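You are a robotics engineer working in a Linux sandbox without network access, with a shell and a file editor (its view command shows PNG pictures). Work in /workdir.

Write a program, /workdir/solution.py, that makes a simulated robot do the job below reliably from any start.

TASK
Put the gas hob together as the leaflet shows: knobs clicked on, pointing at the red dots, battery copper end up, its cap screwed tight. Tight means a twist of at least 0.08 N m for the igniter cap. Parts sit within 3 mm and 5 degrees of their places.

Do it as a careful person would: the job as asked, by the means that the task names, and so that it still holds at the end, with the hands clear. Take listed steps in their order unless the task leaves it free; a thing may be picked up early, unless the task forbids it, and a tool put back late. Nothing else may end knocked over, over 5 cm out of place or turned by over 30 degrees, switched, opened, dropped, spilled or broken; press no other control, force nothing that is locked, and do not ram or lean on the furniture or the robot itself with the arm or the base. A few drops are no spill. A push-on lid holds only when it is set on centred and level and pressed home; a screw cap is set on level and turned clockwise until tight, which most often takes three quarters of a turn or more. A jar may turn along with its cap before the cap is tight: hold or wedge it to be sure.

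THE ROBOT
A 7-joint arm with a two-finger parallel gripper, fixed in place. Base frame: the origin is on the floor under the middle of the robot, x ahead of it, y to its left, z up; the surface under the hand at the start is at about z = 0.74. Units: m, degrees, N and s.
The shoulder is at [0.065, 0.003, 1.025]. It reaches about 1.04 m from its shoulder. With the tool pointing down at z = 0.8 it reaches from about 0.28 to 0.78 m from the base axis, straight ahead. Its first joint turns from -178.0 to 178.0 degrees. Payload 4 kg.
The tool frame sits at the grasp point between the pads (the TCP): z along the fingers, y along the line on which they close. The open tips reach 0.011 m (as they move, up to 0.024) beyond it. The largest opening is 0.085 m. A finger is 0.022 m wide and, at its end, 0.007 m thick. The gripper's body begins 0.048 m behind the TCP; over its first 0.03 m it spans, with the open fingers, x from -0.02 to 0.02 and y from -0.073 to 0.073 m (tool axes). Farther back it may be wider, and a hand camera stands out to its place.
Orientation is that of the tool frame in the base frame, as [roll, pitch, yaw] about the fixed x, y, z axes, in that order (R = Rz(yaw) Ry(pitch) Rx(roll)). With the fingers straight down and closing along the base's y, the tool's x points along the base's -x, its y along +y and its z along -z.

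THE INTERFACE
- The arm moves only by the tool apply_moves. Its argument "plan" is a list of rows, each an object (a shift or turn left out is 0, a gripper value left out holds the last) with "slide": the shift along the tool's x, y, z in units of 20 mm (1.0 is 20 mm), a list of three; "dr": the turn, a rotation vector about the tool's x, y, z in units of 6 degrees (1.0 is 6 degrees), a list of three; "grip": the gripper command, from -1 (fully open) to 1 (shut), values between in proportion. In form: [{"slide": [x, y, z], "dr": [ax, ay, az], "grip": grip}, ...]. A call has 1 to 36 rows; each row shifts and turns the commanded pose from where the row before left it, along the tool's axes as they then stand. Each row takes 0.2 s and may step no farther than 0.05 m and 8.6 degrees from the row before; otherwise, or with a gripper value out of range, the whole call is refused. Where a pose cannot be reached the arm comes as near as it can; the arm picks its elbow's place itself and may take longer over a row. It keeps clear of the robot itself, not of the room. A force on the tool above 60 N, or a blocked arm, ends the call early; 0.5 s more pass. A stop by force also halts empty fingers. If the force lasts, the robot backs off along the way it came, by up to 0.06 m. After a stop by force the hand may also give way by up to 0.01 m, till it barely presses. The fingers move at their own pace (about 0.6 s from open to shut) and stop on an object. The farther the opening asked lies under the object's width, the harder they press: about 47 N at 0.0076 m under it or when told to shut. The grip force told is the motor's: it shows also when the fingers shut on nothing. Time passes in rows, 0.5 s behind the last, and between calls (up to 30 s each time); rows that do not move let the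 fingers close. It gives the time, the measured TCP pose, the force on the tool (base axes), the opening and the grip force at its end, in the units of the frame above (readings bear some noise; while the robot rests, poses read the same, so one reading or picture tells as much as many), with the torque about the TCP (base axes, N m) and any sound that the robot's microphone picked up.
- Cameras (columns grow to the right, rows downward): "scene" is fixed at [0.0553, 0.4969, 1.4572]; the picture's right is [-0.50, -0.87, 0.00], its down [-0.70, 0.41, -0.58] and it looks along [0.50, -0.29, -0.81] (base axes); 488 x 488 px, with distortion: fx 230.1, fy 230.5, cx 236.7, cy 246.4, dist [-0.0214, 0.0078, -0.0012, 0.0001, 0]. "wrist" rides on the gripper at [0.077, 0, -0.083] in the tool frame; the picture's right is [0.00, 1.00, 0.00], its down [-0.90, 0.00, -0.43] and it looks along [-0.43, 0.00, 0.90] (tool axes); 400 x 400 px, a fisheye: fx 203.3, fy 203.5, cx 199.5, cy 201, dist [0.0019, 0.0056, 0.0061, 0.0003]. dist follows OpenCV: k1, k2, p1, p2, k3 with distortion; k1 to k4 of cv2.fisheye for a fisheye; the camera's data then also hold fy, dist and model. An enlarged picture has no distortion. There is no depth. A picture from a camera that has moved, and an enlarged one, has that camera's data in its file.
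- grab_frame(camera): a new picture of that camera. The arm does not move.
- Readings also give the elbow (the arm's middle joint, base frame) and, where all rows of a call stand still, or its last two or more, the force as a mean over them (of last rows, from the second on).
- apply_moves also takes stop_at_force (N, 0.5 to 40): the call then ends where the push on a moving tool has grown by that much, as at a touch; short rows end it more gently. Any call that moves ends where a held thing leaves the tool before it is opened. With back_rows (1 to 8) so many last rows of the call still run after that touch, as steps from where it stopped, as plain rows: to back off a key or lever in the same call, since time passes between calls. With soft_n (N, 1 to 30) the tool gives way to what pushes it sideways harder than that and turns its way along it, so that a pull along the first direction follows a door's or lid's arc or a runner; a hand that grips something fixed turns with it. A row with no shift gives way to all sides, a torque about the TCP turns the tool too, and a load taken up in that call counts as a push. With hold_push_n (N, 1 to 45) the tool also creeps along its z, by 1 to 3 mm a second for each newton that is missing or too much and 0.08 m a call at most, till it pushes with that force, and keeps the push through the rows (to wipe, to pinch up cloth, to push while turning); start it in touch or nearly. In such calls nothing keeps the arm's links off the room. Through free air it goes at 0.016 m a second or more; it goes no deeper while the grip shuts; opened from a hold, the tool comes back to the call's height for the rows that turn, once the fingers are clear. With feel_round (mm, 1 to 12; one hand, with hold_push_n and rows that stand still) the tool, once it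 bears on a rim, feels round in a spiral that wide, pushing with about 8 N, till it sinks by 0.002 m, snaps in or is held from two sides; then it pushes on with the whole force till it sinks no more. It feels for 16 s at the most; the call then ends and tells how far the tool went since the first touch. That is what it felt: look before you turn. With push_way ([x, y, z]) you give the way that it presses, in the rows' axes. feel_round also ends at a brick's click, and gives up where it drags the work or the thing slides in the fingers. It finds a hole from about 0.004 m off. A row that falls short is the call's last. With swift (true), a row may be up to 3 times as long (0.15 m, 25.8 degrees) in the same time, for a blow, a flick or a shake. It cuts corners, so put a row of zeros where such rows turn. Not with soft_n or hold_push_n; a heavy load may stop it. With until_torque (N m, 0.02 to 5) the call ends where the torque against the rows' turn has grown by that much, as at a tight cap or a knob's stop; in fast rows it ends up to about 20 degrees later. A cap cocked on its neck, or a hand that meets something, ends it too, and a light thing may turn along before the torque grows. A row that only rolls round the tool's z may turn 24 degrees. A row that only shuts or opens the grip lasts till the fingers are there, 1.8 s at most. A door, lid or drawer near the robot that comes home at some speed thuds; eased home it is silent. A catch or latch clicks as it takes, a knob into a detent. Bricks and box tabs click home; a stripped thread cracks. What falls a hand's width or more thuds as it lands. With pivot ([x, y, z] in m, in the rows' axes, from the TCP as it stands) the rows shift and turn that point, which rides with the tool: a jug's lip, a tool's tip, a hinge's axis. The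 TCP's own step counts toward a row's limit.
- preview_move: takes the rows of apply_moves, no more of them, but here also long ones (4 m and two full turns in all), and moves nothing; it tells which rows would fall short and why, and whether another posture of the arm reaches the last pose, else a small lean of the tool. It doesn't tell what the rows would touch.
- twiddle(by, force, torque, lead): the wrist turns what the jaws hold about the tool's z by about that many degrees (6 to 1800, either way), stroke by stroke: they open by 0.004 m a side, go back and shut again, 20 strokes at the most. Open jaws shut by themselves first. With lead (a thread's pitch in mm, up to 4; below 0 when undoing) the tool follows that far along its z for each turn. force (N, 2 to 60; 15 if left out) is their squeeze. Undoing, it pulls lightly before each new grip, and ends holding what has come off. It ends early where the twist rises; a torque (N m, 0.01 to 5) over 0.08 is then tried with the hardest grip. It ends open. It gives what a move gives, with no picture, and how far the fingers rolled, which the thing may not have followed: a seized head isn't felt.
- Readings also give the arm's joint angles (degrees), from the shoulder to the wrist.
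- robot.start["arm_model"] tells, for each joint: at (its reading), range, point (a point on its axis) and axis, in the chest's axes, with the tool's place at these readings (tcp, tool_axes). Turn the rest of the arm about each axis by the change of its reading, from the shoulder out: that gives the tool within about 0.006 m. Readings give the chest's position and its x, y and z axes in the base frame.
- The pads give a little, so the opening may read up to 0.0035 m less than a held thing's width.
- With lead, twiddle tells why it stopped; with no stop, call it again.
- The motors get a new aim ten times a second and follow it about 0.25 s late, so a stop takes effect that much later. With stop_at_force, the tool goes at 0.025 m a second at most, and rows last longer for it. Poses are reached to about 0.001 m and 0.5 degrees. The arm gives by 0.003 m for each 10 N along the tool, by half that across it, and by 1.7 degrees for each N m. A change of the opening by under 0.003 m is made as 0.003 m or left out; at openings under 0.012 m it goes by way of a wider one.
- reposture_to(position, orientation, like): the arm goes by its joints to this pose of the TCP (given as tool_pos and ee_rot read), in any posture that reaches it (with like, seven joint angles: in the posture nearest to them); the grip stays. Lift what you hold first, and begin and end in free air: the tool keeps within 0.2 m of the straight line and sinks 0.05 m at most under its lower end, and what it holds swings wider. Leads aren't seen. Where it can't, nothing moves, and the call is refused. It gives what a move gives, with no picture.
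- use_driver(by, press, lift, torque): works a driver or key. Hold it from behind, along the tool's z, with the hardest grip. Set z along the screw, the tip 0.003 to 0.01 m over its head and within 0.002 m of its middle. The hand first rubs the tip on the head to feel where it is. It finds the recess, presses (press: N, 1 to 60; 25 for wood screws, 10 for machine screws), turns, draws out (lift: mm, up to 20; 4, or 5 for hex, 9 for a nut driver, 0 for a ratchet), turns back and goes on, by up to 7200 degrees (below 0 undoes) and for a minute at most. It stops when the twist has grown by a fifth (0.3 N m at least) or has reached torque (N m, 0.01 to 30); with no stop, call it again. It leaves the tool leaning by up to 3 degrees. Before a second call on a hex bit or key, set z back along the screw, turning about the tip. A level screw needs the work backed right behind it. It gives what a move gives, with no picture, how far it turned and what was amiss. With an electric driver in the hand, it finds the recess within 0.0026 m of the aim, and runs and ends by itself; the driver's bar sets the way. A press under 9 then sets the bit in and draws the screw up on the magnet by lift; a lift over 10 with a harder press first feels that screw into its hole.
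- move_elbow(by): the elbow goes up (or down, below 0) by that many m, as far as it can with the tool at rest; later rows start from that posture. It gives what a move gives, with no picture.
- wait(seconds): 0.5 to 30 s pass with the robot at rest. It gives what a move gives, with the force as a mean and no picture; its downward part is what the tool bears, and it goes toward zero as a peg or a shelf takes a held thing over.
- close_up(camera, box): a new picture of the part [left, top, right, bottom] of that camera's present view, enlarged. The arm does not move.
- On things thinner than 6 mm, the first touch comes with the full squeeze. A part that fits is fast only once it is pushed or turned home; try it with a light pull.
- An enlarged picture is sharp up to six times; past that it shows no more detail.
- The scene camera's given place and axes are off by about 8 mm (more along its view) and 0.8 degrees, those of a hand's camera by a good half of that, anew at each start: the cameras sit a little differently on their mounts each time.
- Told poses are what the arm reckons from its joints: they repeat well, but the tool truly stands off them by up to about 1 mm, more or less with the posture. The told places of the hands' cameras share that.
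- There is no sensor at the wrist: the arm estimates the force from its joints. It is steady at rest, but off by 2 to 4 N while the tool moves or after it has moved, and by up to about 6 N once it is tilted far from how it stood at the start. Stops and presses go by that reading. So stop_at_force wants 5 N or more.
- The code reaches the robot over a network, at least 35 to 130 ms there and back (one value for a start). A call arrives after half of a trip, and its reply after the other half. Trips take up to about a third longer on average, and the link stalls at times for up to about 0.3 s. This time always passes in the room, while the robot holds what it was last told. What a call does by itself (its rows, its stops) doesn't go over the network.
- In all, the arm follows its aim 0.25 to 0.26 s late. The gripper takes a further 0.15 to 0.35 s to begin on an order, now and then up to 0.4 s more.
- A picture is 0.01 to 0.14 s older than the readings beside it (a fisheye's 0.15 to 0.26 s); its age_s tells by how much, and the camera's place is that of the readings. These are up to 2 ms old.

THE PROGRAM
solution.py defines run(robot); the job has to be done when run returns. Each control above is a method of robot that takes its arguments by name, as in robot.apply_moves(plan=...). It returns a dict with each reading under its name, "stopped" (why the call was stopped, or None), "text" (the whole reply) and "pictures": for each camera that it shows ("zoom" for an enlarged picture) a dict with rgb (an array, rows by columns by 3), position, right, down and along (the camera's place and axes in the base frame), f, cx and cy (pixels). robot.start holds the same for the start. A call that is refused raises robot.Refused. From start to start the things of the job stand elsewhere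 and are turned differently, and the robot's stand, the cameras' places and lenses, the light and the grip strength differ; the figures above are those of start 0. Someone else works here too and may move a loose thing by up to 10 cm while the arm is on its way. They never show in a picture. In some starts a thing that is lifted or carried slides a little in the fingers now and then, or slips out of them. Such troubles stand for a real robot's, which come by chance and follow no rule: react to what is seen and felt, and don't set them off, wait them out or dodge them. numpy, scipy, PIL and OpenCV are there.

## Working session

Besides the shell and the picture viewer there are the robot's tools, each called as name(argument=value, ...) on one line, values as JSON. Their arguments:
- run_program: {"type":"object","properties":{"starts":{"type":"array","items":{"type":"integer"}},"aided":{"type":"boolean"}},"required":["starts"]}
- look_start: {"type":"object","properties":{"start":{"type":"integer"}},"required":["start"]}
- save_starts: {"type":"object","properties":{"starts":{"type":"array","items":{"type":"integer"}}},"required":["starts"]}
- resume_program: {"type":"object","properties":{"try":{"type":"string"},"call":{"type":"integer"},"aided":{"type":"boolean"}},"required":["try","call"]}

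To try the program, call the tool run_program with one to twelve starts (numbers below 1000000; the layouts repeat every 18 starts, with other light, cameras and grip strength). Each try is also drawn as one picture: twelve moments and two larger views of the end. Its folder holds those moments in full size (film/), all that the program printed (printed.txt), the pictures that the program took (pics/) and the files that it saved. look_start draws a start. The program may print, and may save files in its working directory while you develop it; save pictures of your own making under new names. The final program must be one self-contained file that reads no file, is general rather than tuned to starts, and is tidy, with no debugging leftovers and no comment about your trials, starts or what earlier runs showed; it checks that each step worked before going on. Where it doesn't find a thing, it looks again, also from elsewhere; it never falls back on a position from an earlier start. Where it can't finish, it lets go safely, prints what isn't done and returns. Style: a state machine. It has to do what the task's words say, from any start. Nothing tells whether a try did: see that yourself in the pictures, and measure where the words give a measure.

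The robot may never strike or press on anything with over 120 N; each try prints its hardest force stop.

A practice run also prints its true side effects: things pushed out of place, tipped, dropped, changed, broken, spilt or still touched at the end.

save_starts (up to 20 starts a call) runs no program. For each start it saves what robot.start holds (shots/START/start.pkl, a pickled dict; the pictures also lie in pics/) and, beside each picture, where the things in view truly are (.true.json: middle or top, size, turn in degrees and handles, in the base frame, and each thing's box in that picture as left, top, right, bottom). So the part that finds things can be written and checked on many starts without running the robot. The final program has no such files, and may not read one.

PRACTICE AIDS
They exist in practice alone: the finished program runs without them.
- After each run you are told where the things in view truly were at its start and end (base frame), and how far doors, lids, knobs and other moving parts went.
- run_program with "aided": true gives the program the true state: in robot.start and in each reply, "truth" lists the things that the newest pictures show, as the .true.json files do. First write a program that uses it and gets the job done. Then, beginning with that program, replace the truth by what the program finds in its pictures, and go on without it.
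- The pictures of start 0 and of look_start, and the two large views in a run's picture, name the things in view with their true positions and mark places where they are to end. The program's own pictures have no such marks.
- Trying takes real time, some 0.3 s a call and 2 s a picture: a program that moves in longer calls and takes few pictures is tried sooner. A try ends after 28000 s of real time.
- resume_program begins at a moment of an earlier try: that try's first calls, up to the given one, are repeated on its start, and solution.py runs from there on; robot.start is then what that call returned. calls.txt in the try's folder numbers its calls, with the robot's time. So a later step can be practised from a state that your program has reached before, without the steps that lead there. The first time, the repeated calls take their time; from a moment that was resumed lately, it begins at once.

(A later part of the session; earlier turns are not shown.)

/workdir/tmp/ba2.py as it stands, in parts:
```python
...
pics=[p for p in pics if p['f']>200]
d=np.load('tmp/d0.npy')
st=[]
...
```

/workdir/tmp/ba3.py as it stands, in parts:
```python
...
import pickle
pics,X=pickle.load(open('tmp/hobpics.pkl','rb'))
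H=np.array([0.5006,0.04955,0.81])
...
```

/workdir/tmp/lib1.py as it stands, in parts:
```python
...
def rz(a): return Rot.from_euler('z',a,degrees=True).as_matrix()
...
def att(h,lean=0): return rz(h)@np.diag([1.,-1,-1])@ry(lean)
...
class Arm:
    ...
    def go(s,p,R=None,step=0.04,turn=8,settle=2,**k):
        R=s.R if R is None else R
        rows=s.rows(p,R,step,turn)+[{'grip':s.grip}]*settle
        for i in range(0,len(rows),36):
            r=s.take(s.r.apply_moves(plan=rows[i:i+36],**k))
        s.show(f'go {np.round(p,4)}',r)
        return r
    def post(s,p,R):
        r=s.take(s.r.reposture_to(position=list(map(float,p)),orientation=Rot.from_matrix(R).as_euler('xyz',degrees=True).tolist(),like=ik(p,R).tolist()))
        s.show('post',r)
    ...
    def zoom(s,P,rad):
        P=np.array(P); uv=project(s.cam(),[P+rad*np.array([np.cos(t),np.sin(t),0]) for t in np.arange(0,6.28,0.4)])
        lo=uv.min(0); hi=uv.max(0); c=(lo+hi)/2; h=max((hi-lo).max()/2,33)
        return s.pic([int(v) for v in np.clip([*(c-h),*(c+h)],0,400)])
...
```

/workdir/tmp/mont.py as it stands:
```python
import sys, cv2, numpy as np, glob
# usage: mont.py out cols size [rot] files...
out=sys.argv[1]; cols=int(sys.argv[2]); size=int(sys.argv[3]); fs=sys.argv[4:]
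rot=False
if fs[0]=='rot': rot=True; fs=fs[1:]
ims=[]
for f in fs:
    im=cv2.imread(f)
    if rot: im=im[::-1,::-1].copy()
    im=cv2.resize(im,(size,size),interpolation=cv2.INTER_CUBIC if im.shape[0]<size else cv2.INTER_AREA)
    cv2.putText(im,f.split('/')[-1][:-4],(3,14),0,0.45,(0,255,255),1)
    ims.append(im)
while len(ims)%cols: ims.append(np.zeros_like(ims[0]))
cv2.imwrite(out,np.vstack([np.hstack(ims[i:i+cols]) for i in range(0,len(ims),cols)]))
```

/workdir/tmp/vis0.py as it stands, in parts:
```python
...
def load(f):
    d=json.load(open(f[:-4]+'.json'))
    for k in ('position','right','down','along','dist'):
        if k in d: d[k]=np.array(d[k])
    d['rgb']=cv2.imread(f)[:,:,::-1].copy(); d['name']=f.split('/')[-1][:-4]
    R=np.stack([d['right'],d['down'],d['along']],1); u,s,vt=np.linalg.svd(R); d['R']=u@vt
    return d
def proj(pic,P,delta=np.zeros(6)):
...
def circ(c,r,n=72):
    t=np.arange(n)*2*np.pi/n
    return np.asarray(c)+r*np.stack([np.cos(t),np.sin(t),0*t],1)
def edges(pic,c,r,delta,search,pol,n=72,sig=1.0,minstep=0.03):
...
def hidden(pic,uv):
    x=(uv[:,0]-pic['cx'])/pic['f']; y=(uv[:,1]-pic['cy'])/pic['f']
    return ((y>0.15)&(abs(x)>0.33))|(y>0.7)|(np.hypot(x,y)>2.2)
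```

View /workdir/tmp/m.png

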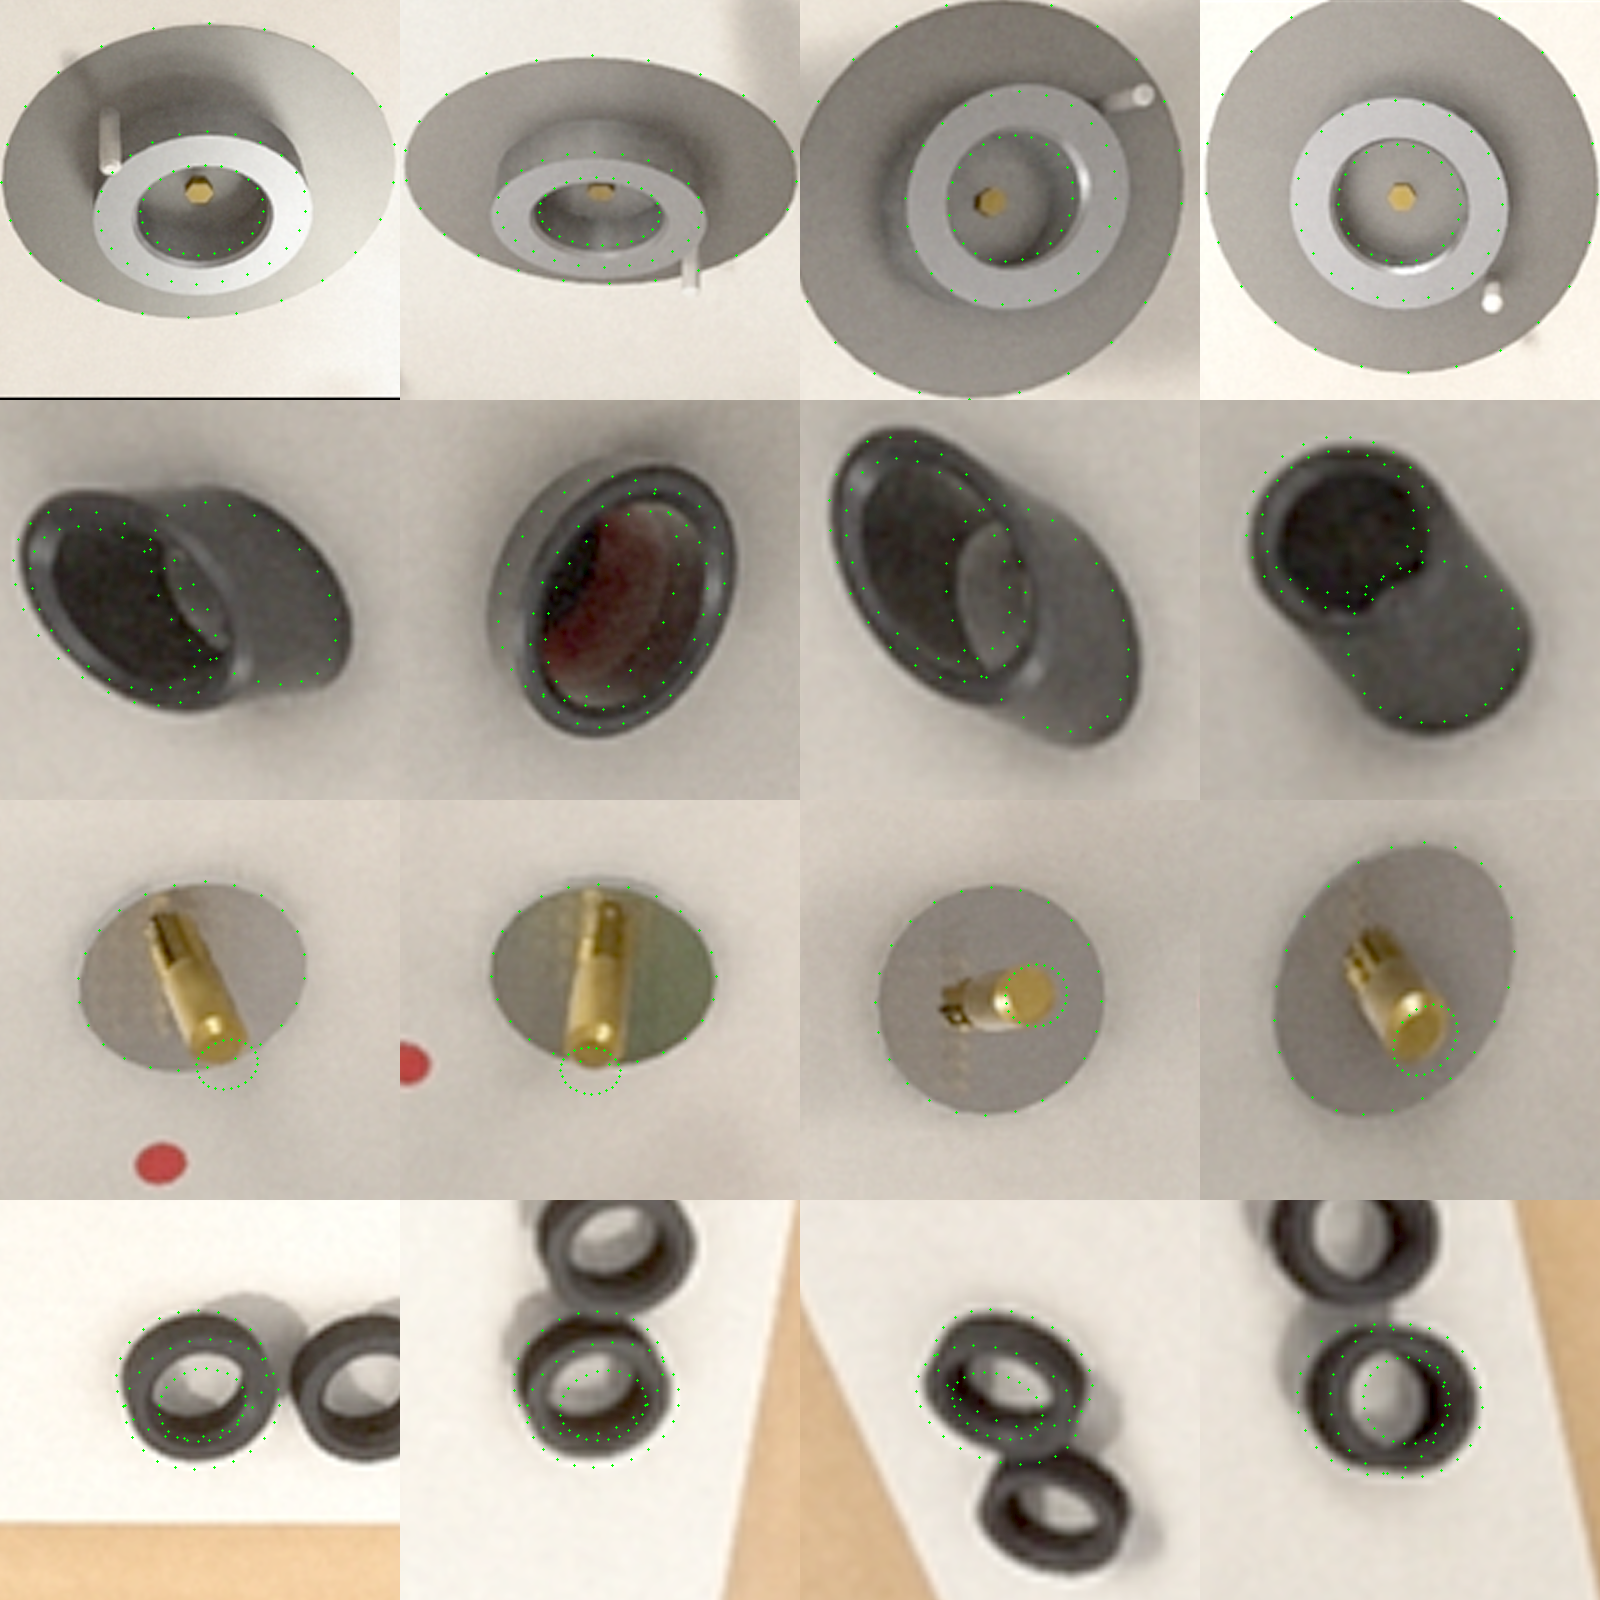

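```bash
cd /workdir
cat > tmp/ba4.py <<'E'
import sys; sys.path.insert(0,'tmp')
from vis0 import *
import pickle, warnings; warnings.simplefilter('ignore')
pics,X=pickle.load(open('tmp/hobpics.pkl','rb'))
H=np.array([0.5006,0.04955,0.81])
def fit(name,x0,pol,pics,H,search=(1.5,0.8,0.5),side=None,minpx=1.2):
    x=np.array(x0,float)
    for s in search:
        obs=[]
        for p in pics:
            c=H+x[:3]/1000; dz=(c-p['position'])@p['along']
            if dz<0.05 or p['f']/dz/1000<minpx: continue
            uv,nr,idx=edges(p,c,x[3]/1000,p['delta'],s/1000,pol); ok=~hidden(p,uv)
            if side:
                v=(p['position']-c)[:2]; v/=np.linalg.norm(v); t=idx*2*np.pi/72
                ok&=(np.cos(t)*v[0]+np.sin(t)*v[1])*side>0
            if ok.sum()>15: obs.append((p,uv[ok],nr[ok],idx[ok],dz))
        f=lambda x:np.concatenate([((proj(p,circ(H+x[:3]/1000,x[3]/1000)[idx],p['delta'])-uv)*nr).sum(1)/p['f']*dz*1000 for p,uv,nr,idx,dz in obs])
        r=least_squares(f,x,loss='cauchy',f_scale=0.2); x=r.x
    print(name,x.round(2),len(obs),np.median(abs(r.fun)).round(2))
if __name__=='__main__':
    fit('seatS out',[-73,-55,10,23],0,pics,H); fit('seatS in',[-73,-55,10,14],1,pics,H)
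    fit('seatL out',[-73,145,10,32],0,pics,H); fit('seatL in',[-73,145,10,23],1,pics,H)
    fit('seatM out',[73,-55,10,28],0,pics,H); fit('seatM in',[73,-55,10,19],1,pics,H)
    fit('tube top',[122,-205,13.5,9.7],1,pics,H,side=-1); fit('tube bot',[122,-205,0,9.7],1,pics,H,side=1)
    for x in (-141,141):
        for y in (236,54,36,-146):
            fit('cup top',[x,y,5,7.5],1,pics,H,side=-1)
    fit('cup bot',[-141,-146,0,7.5],1,pics,H,side=1)
    fit('cup in bot',[-141,-146,0,4.5],-1,pics,H,side=-1)
    fit('cup in top',[-141,-146,4,4.5],-1,pics,H,side=1)
E
python3 tmp/ba4.py
cat tmp/lib1.py > solution.py; cat >> solution.py <<'E'
def run(robot):
    a=Arm(robot); a.show=lambda *k:None
    a.post([0.45,0,1.08],att(0))
    def around(P,rad,views):
        P=np.array(P)
        for h,l,off,z in views:
            R=att(h,l); u=rz(h)[:,0]
            a.go([a.p[0],a.p[1],max(a.p[2],0.9)],a.R)
            q=P+u*off; a.go([q[0],q[1],max(0.9,P[2]+z)],R); a.go(q+[0,0,z],R); a.zoom(P,rad)
    V=lambda hs:[(hs[0],0,-0.05,0.1)]+[(h,-15,0.04,0.07) for h in hs]
    around([0.282,0.378,0.749],0.04,V((50,-130+10,130)))
    around([0.354,0.626,0.751],0.028,[(60,0,-0.05,0.1),(-30,-15,0.04,0.07),(-100,-15,0.04,0.06)])
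    around([0.47,0.333,0.76],0.03,[(0,0,-0.05,0.12),(180-30,-15,0.04,0.09),(90,0,0.0,0.1)])
    a.go([0.4,0.3,0.95],att(0)); a.go([0.4,-0.3,0.95],att(-40))
    around([0.327,-0.368,0.747],0.04,[(-50,0,-0.05,0.1),(-130,-20,0.06,0.05)])
    around([0.484,-0.545,0.746],0.06,[(-140,-20,0.06,0.05)])
    around([0.585,-0.49,0.757],0.03,[(-40,0,-0.05,0.1),(-130,-15,0.04,0.07),(-130,0,0.0,0.07),(-180,0,0.0,0.07)])
    a.go([0.5,-0.33,1.0],att(0)); a.go([0.56,-0.33,0.98],att(0))
    for P in ([0.54,-0.39,0.78],[0.54,-0.28,0.78],[0.69,-0.39,0.78],[0.69,-0.28,0.78]): a.zoom(P,0.09)
E
```

```text
seatS out [-72.94 -55.05  10.11  22.99] 9 0.15
seatS in [-72.93 -54.82   9.86  14.64] 9 0.23
seatL out [-73.03 144.92   9.97  32.  ] 12 0.13
seatL in [-73.55 145.32   8.82  23.41] 9 0.29
seatM out [ 73.05 -55.06  10.03  28.01] 8 0.16
seatM in [ 72.78 -55.05   8.9   19.05] 8 0.18
tube top [ 122.18 -205.22   11.56   10.49] 5 0.14
tube bot [ 122.28 -205.21   -0.84   10.32] 6 0.14Traceback (most recent call last):
  File "/workdir/tmp/ba4.py", line 28, in <module>
    fit('cup top',[x,y,5,7.5],1,pics,H,side=-1)
    ~~~^^^^^^^^^^^^^^^^^^^^^^^^^^^^^^^^^^^^^^^^
  File "/workdir/tmp/ba4.py", line 19, in fit
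    r=least_squares(f,x,loss='cauchy',f_scale=0.2); x=r.x
    return func(*args, **kwargs)
    vector_fun = VectorFunction(
        fun_wrapped,
    ...<6 lines>...
        workers=workers
    )
    self._update_fun()
    ~~~~~~~~~~~~~~~~^^
    self.f = self.fun_wrapped(xp_copy(self.x))
             ~~~~~~~~~~~~~~~~^^^^^^^^^^^^^^^^^
    return np.atleast_1d(self.fun(x))
                         ~~~~~~~~^^^
    return self.f(x, *self.args, **self.kwargs)
           ~~~~~~^^^^^^^^^^^^^^^^^^^^^^^^^^^^^^
  File "/workdir/tmp/ba4.py", line 18, in <lambda>
    f=lambda x:np.concatenate([((proj(p,circ(H+x[:3]/1000,x[3]/1000)[idx],p['delta'])-uv)*nr).sum(1)/p['f']*dz*1000 for p,uv,nr,idx,dz in obs])
               ~~~~~~~~~~~~~~^^^^^^^^^^^^^^^^^^^^^^^^^^^^^^^^^^^^^^^^^^^^^^^^^^^^^^^^^^^^^^^^^^^^^^^^^^^^^^^^^^^^^^^^^^^^^^^^^^^^^^^^^^^^^^^^^^
ValueError: need at least one array to concatenate
```

run_program(starts=[0])

```text
start 0: the program ran to its end; ended at 118 s after 77 calls; force stops 0; side effects: none; picture: runs/010_start0/film.png
truly, at the start (base frame, m): large burner crown middle [0.282, 0.378, 0.749], turned 8.0 degrees; large burner cap middle [0.407, -0.358, 0.747], turned -2.0 degrees; medium burner crown middle [0.375, 0.481, 0.749], turned 31.0 degrees; medium burner cap middle [0.371, -0.261, 0.747], turned 2.0 degrees; small burner crown middle [0.281, 0.263, 0.749], turned -128.0 degrees; small burner cap middle [0.287, -0.296, 0.747], turned -7.0 degrees; medium burner crown middle [0.388, 0.379, 0.749], turned -96.0 degrees; medium burner cap middle [0.327, -0.368, 0.747], turned -99.0 degrees; pan grate middle [0.611, 0.427, 0.761], turned -92.0 degrees; pan grate middle [0.611, -0.332, 0.761], turned -87.0 degrees; coffee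 pot trivet middle [0.484, -0.545, 0.746], turned -70.0 degrees; igniter battery middle [0.39, -0.442, 0.765], turned 93.0 degrees; hob knob middle [0.275, 0.599, 0.751], turned -63.0 degrees; hob knob middle [0.354, 0.626, 0.751], turned -180.0 degrees; hob knob middle [0.537, 0.69, 0.751], turned -9.0 degrees; hob knob middle [0.599, 0.582, 0.751], turned 147.0 degrees
truly, at the end (base frame, m): large burner crown middle [0.282, 0.378, 0.749], turned 8.0 degrees; large burner cap middle [0.407, -0.358, 0.747], turned -2.0 degrees; medium burner crown middle [0.375, 0.481, 0.749], turned 31.0 degrees; medium burner cap middle [0.371, -0.261, 0.747], turned 2.0 degrees; small burner crown middle [0.281, 0.263, 0.749], turned -128.0 degrees; small burner cap middle [0.287, -0.296, 0.747], turned -7.0 degrees; medium burner crown middle [0.388, 0.379, 0.749], turned -96.0 degrees; medium burner cap middle [0.327, -0.368, 0.747], turned -99.0 degrees; pan grate middle [0.611, 0.427, 0.761], turned -92.0 degrees; pan grate middle [0.611, -0.332, 0.761], turned -87.0 degrees; coffee pot trivet middle [0.484, -0.545, 0.746], turned -70.0 degrees; igniter battery middle [0.39, -0.442, 0.765], turned 93.0 degrees; hob knob middle [0.275, 0.599, 0.751], turned -63.0 degrees; hob knob middle [0.354, 0.626, 0.751], turned -180.0 degrees; hob knob middle [0.537, 0.69, 0.751], turned -9.0 degrees; hob knob middle [0.599, 0.582, 0.751], turned 147.0 degrees
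```

```bash
cd /workdir; python3 tmp/mont.py tmp/m.png 6 300 $(ls runs/010_start0/pics/*zoom.png)
```

```text
(no output)
```

View /workdir/tmp/m.png

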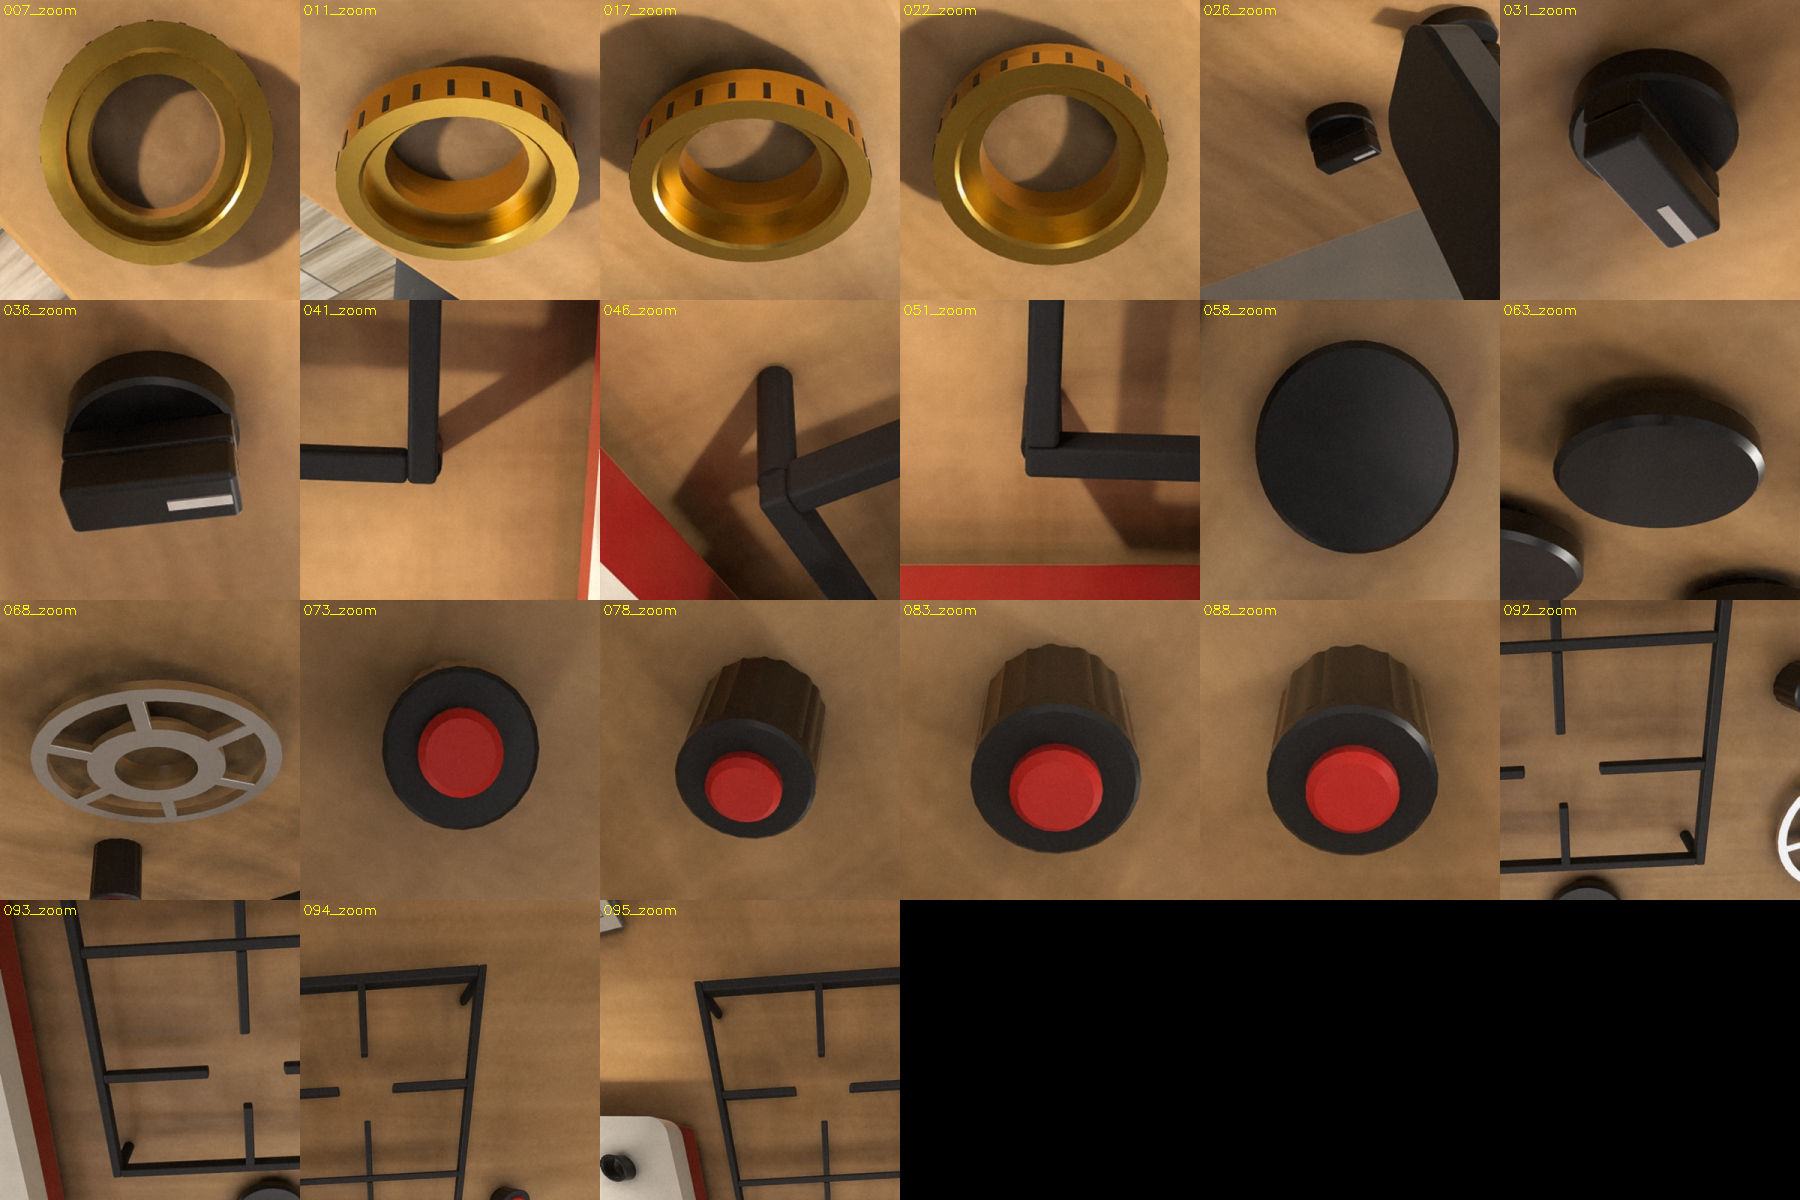

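```bash
cd /workdir
cat > tmp/ov.py <<'E'
import sys; sys.path.insert(0,'tmp')
from vis0 import *
from ba4 import fit
d=np.load('tmp/d0.npy')
def L(*a):
    out=[]
    for run,n in a:
        p=load(f'runs/{run:03d}_start0/pics/{n:03d}_zoom.png'); p['delta']=d.copy(); out.append(p)
    return out
def align(p,c,z,r,pol,side=None):
    c=np.array([*c,z]); 
    for s in (0.003,0.0015,0.0006):
        uv,nr,idx=edges(p,c,r,p['delta'],s,pol)
        f=lambda x:((proj(p,circ([x[0],x[1],z],r)[idx],p['delta'])-uv)*nr).sum(1)
        c[:2]=least_squares(f,c[:2],loss='cauchy',f_scale=1,x_scale=.001).x
    return c[:2]
def draw(p,curves):
    im=(255*(cv2.resize(p['rgb'],(450,450),interpolation=cv2.INTER_CUBIC)[:,:,::-1]/255.)**0.6).astype(np.uint8).copy()
    for P in curves:
        for q in proj(p,P,p['delta']): cv2.circle(im,tuple(np.round((q+0.5)*450/400-0.5).astype(int)),1,(0,255,0),-1)
    return im
def line(a,b,n=8): return np.linspace(a,b,n)
ims=[]
def rounds(ps,c,ref,cs):
    for p in ps:
        k=align(p,c,0.74+ref[0]/1000,ref[1]/1000,ref[2]); print(p['name'],k)
        ims.append(draw(p,[circ([*k,0.74+z/1000],r/1000,24) for z,r in cs]))
rounds(L((10,11),(10,7)),[0.282,0.378],(19,30,0),[(19,30),(19,24),(7,30),(0,18),(7,18)])
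rounds(L((10,63),(7,15))[:1],[0.327,-0.368],(13,27,1),[(14,26),(13,27),(6,27),(0,18)])
rounds(L((7,22)),[0.39,-0.442],(48.5,7,0),[(50,2.75),(48.5,7),(33,7),(0,7)])
rounds(L((10,78),(10,88)),[0.585,-0.49],(33,7.5,0),[(34,6.5),(33,7.5),(30,7.5),(30,14),(29,15),(0,15)])
rounds(L((10,68),(7,27)),[0.484,-0.545],(12,50,-1),[(12,50),(12,44),(6,50),(12,28),(12,17),(0,17)])
for p in L((10,31),(10,36),(6,26),(6,30)):
    c=np.array([0.354,0.626]); cv=[circ([*c,0.74+z/1000],r/1000,24) for z,r in ((0,17),(8,17))]
    B=[np.array([c[0]+x,c[1]+y,0.763]) for x,y in ((-.016,-.006),(.016,-.006),(.016,.006),(-.016,.006))]
    cv+=[line(B[i],B[i-1]) for i in range(4)]
    ims.append(draw(p,cv))
cv2.imwrite('tmp/m.png',np.vstack([np.hstack(ims[i:i+4]) for i in range(0,12,4)]))
E
python3 tmp/ov.py
```

```text
011_zoom [0.2832 0.3772]
007_zoom [0.2832 0.3778]
063_zoom [ 0.326  -0.3679]
022_zoom [ 0.39  -0.442]
078_zoom [ 0.5843 -0.4901]
088_zoom [ 0.5853 -0.4901]
068_zoom [ 0.4825 -0.5456]
027_zoom [ 0.4834 -0.5458]
```

View /workdir/tmp/m.png

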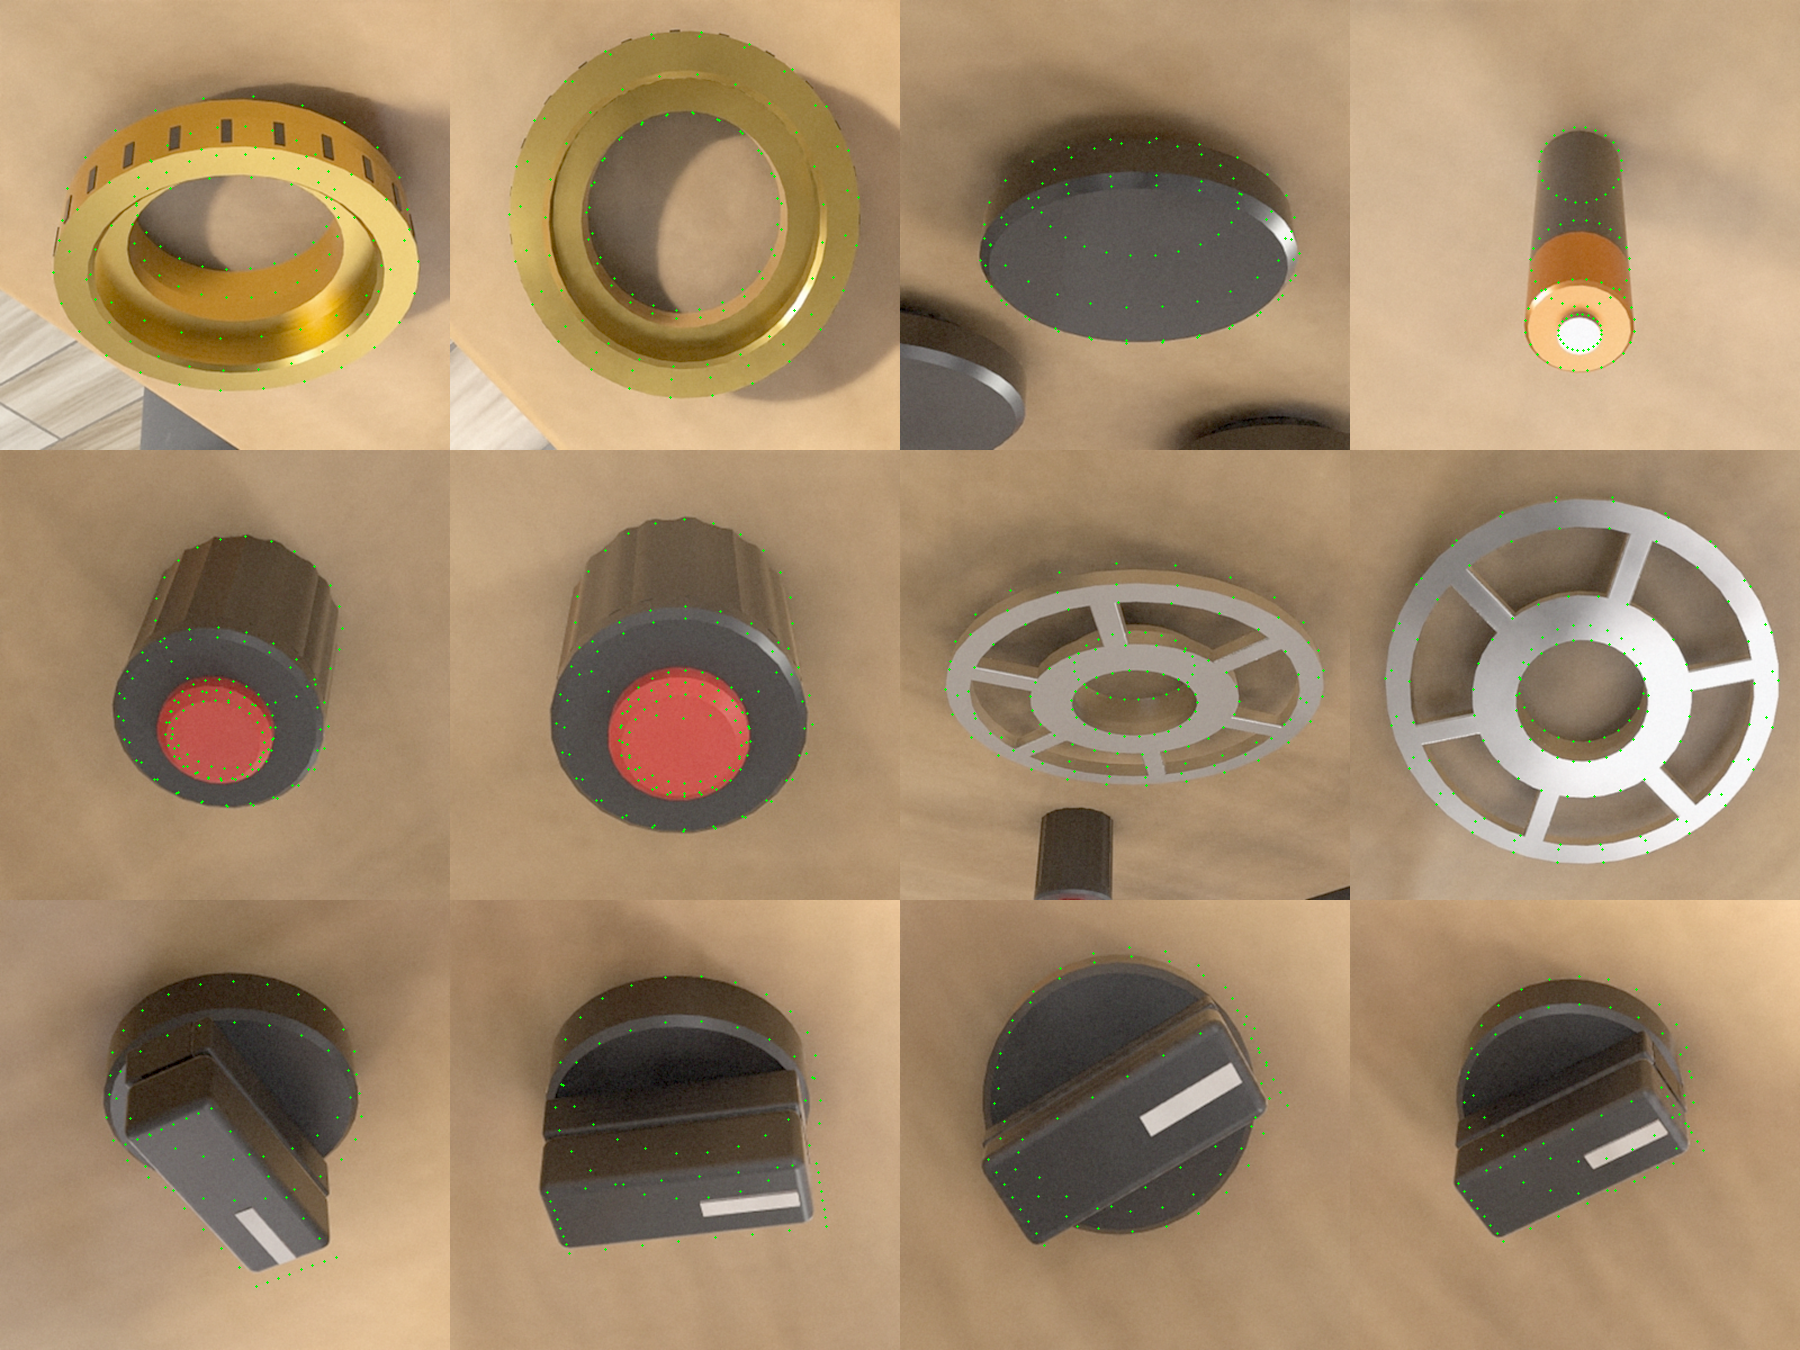

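```bash
cd /workdir
python3 - <<'E'
import sys; sys.path.insert(0,'tmp')
from vis0 import *
d=np.load('tmp/d0.npy')
acc=0;w=0
for n in (92,93,94,95):
    p=load(f'runs/010_start0/pics/{n:03d}_zoom.png')
    g=np.arange(-160,160.1,0.4)/1000; h=np.arange(-110,110.1,0.4)/1000
    X,Y=np.meshgrid(g,h); a=np.radians(3)
    P=np.stack([0.611+X*np.cos(a)-Y*np.sin(a),-0.332+X*np.sin(a)+Y*np.cos(a),0*X+0.782],-1)
    uv=proj(p,P,d).astype(np.float32); m=((uv>1)&(uv<398)).all(-1)[...,None]
    acc=acc+cv2.remap(p['rgb'],uv[...,0],uv[...,1],cv2.INTER_LINEAR)*m.astype(float); w=w+m
im=(acc/np.maximum(w,1)).astype(np.uint8)
r=im[...,0].astype(float)
def runs(v,ax):
    k=np.diff((v<85).astype(int)); return np.round(ax[np.nonzero(k)[0]]*1000+0.2,1)
for y in (0,45,-45,60): print('y',y,runs(r[int((y+110)/0.4)],g))
for x in (-110,-73,-30,30,73,110): print('x',x,runs(r[:,int((x+160)/0.4)],h))
print(p['position'])
l=cv2.imread('runs/005_start0/pics/006_zoom.png')[::-1,::-1]
l=cv2.resize(l[0:230,100:330],(551,551),interpolation=cv2.INTER_CUBIC)
cv2.imwrite('tmp/m.png',np.hstack([im[:,:,::-1],l]))
E
```

```text
y 0 [-151.  -144.2  -93.4  -49.8   49.    93.4  143. ]
y 45 [-144.2 -133.8  -76.2  -67.8   -3.4    3.    67.8   75.4  133.4  143. ]
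y -45 [-144.2 -133.8  -76.2  -67.8   -3.4    3.    67.8   75.4  133.4  143. ]
y 60 [-144.2 -133.8  -76.2  -67.8   -3.4    3.    67.8   75.4  133.4  143. ]
x -110 [-94.6 -86.2  -3.8   2.2  84.2  93. ]
x -73 [-94.6 -24.2  22.2  93. ]
x -30 [-94.6 -86.2  -3.8   2.2  84.2  93. ]
x 30 [-94.6 -85.8  -4.2   2.2  83.8  93. ]
x 73 [-94.6 -23.8  21.8  92.6]
x 110 [-94.6 -86.2  -4.2   2.2  84.2  92.2]
[ 0.6364 -0.3298  1.0637]
```

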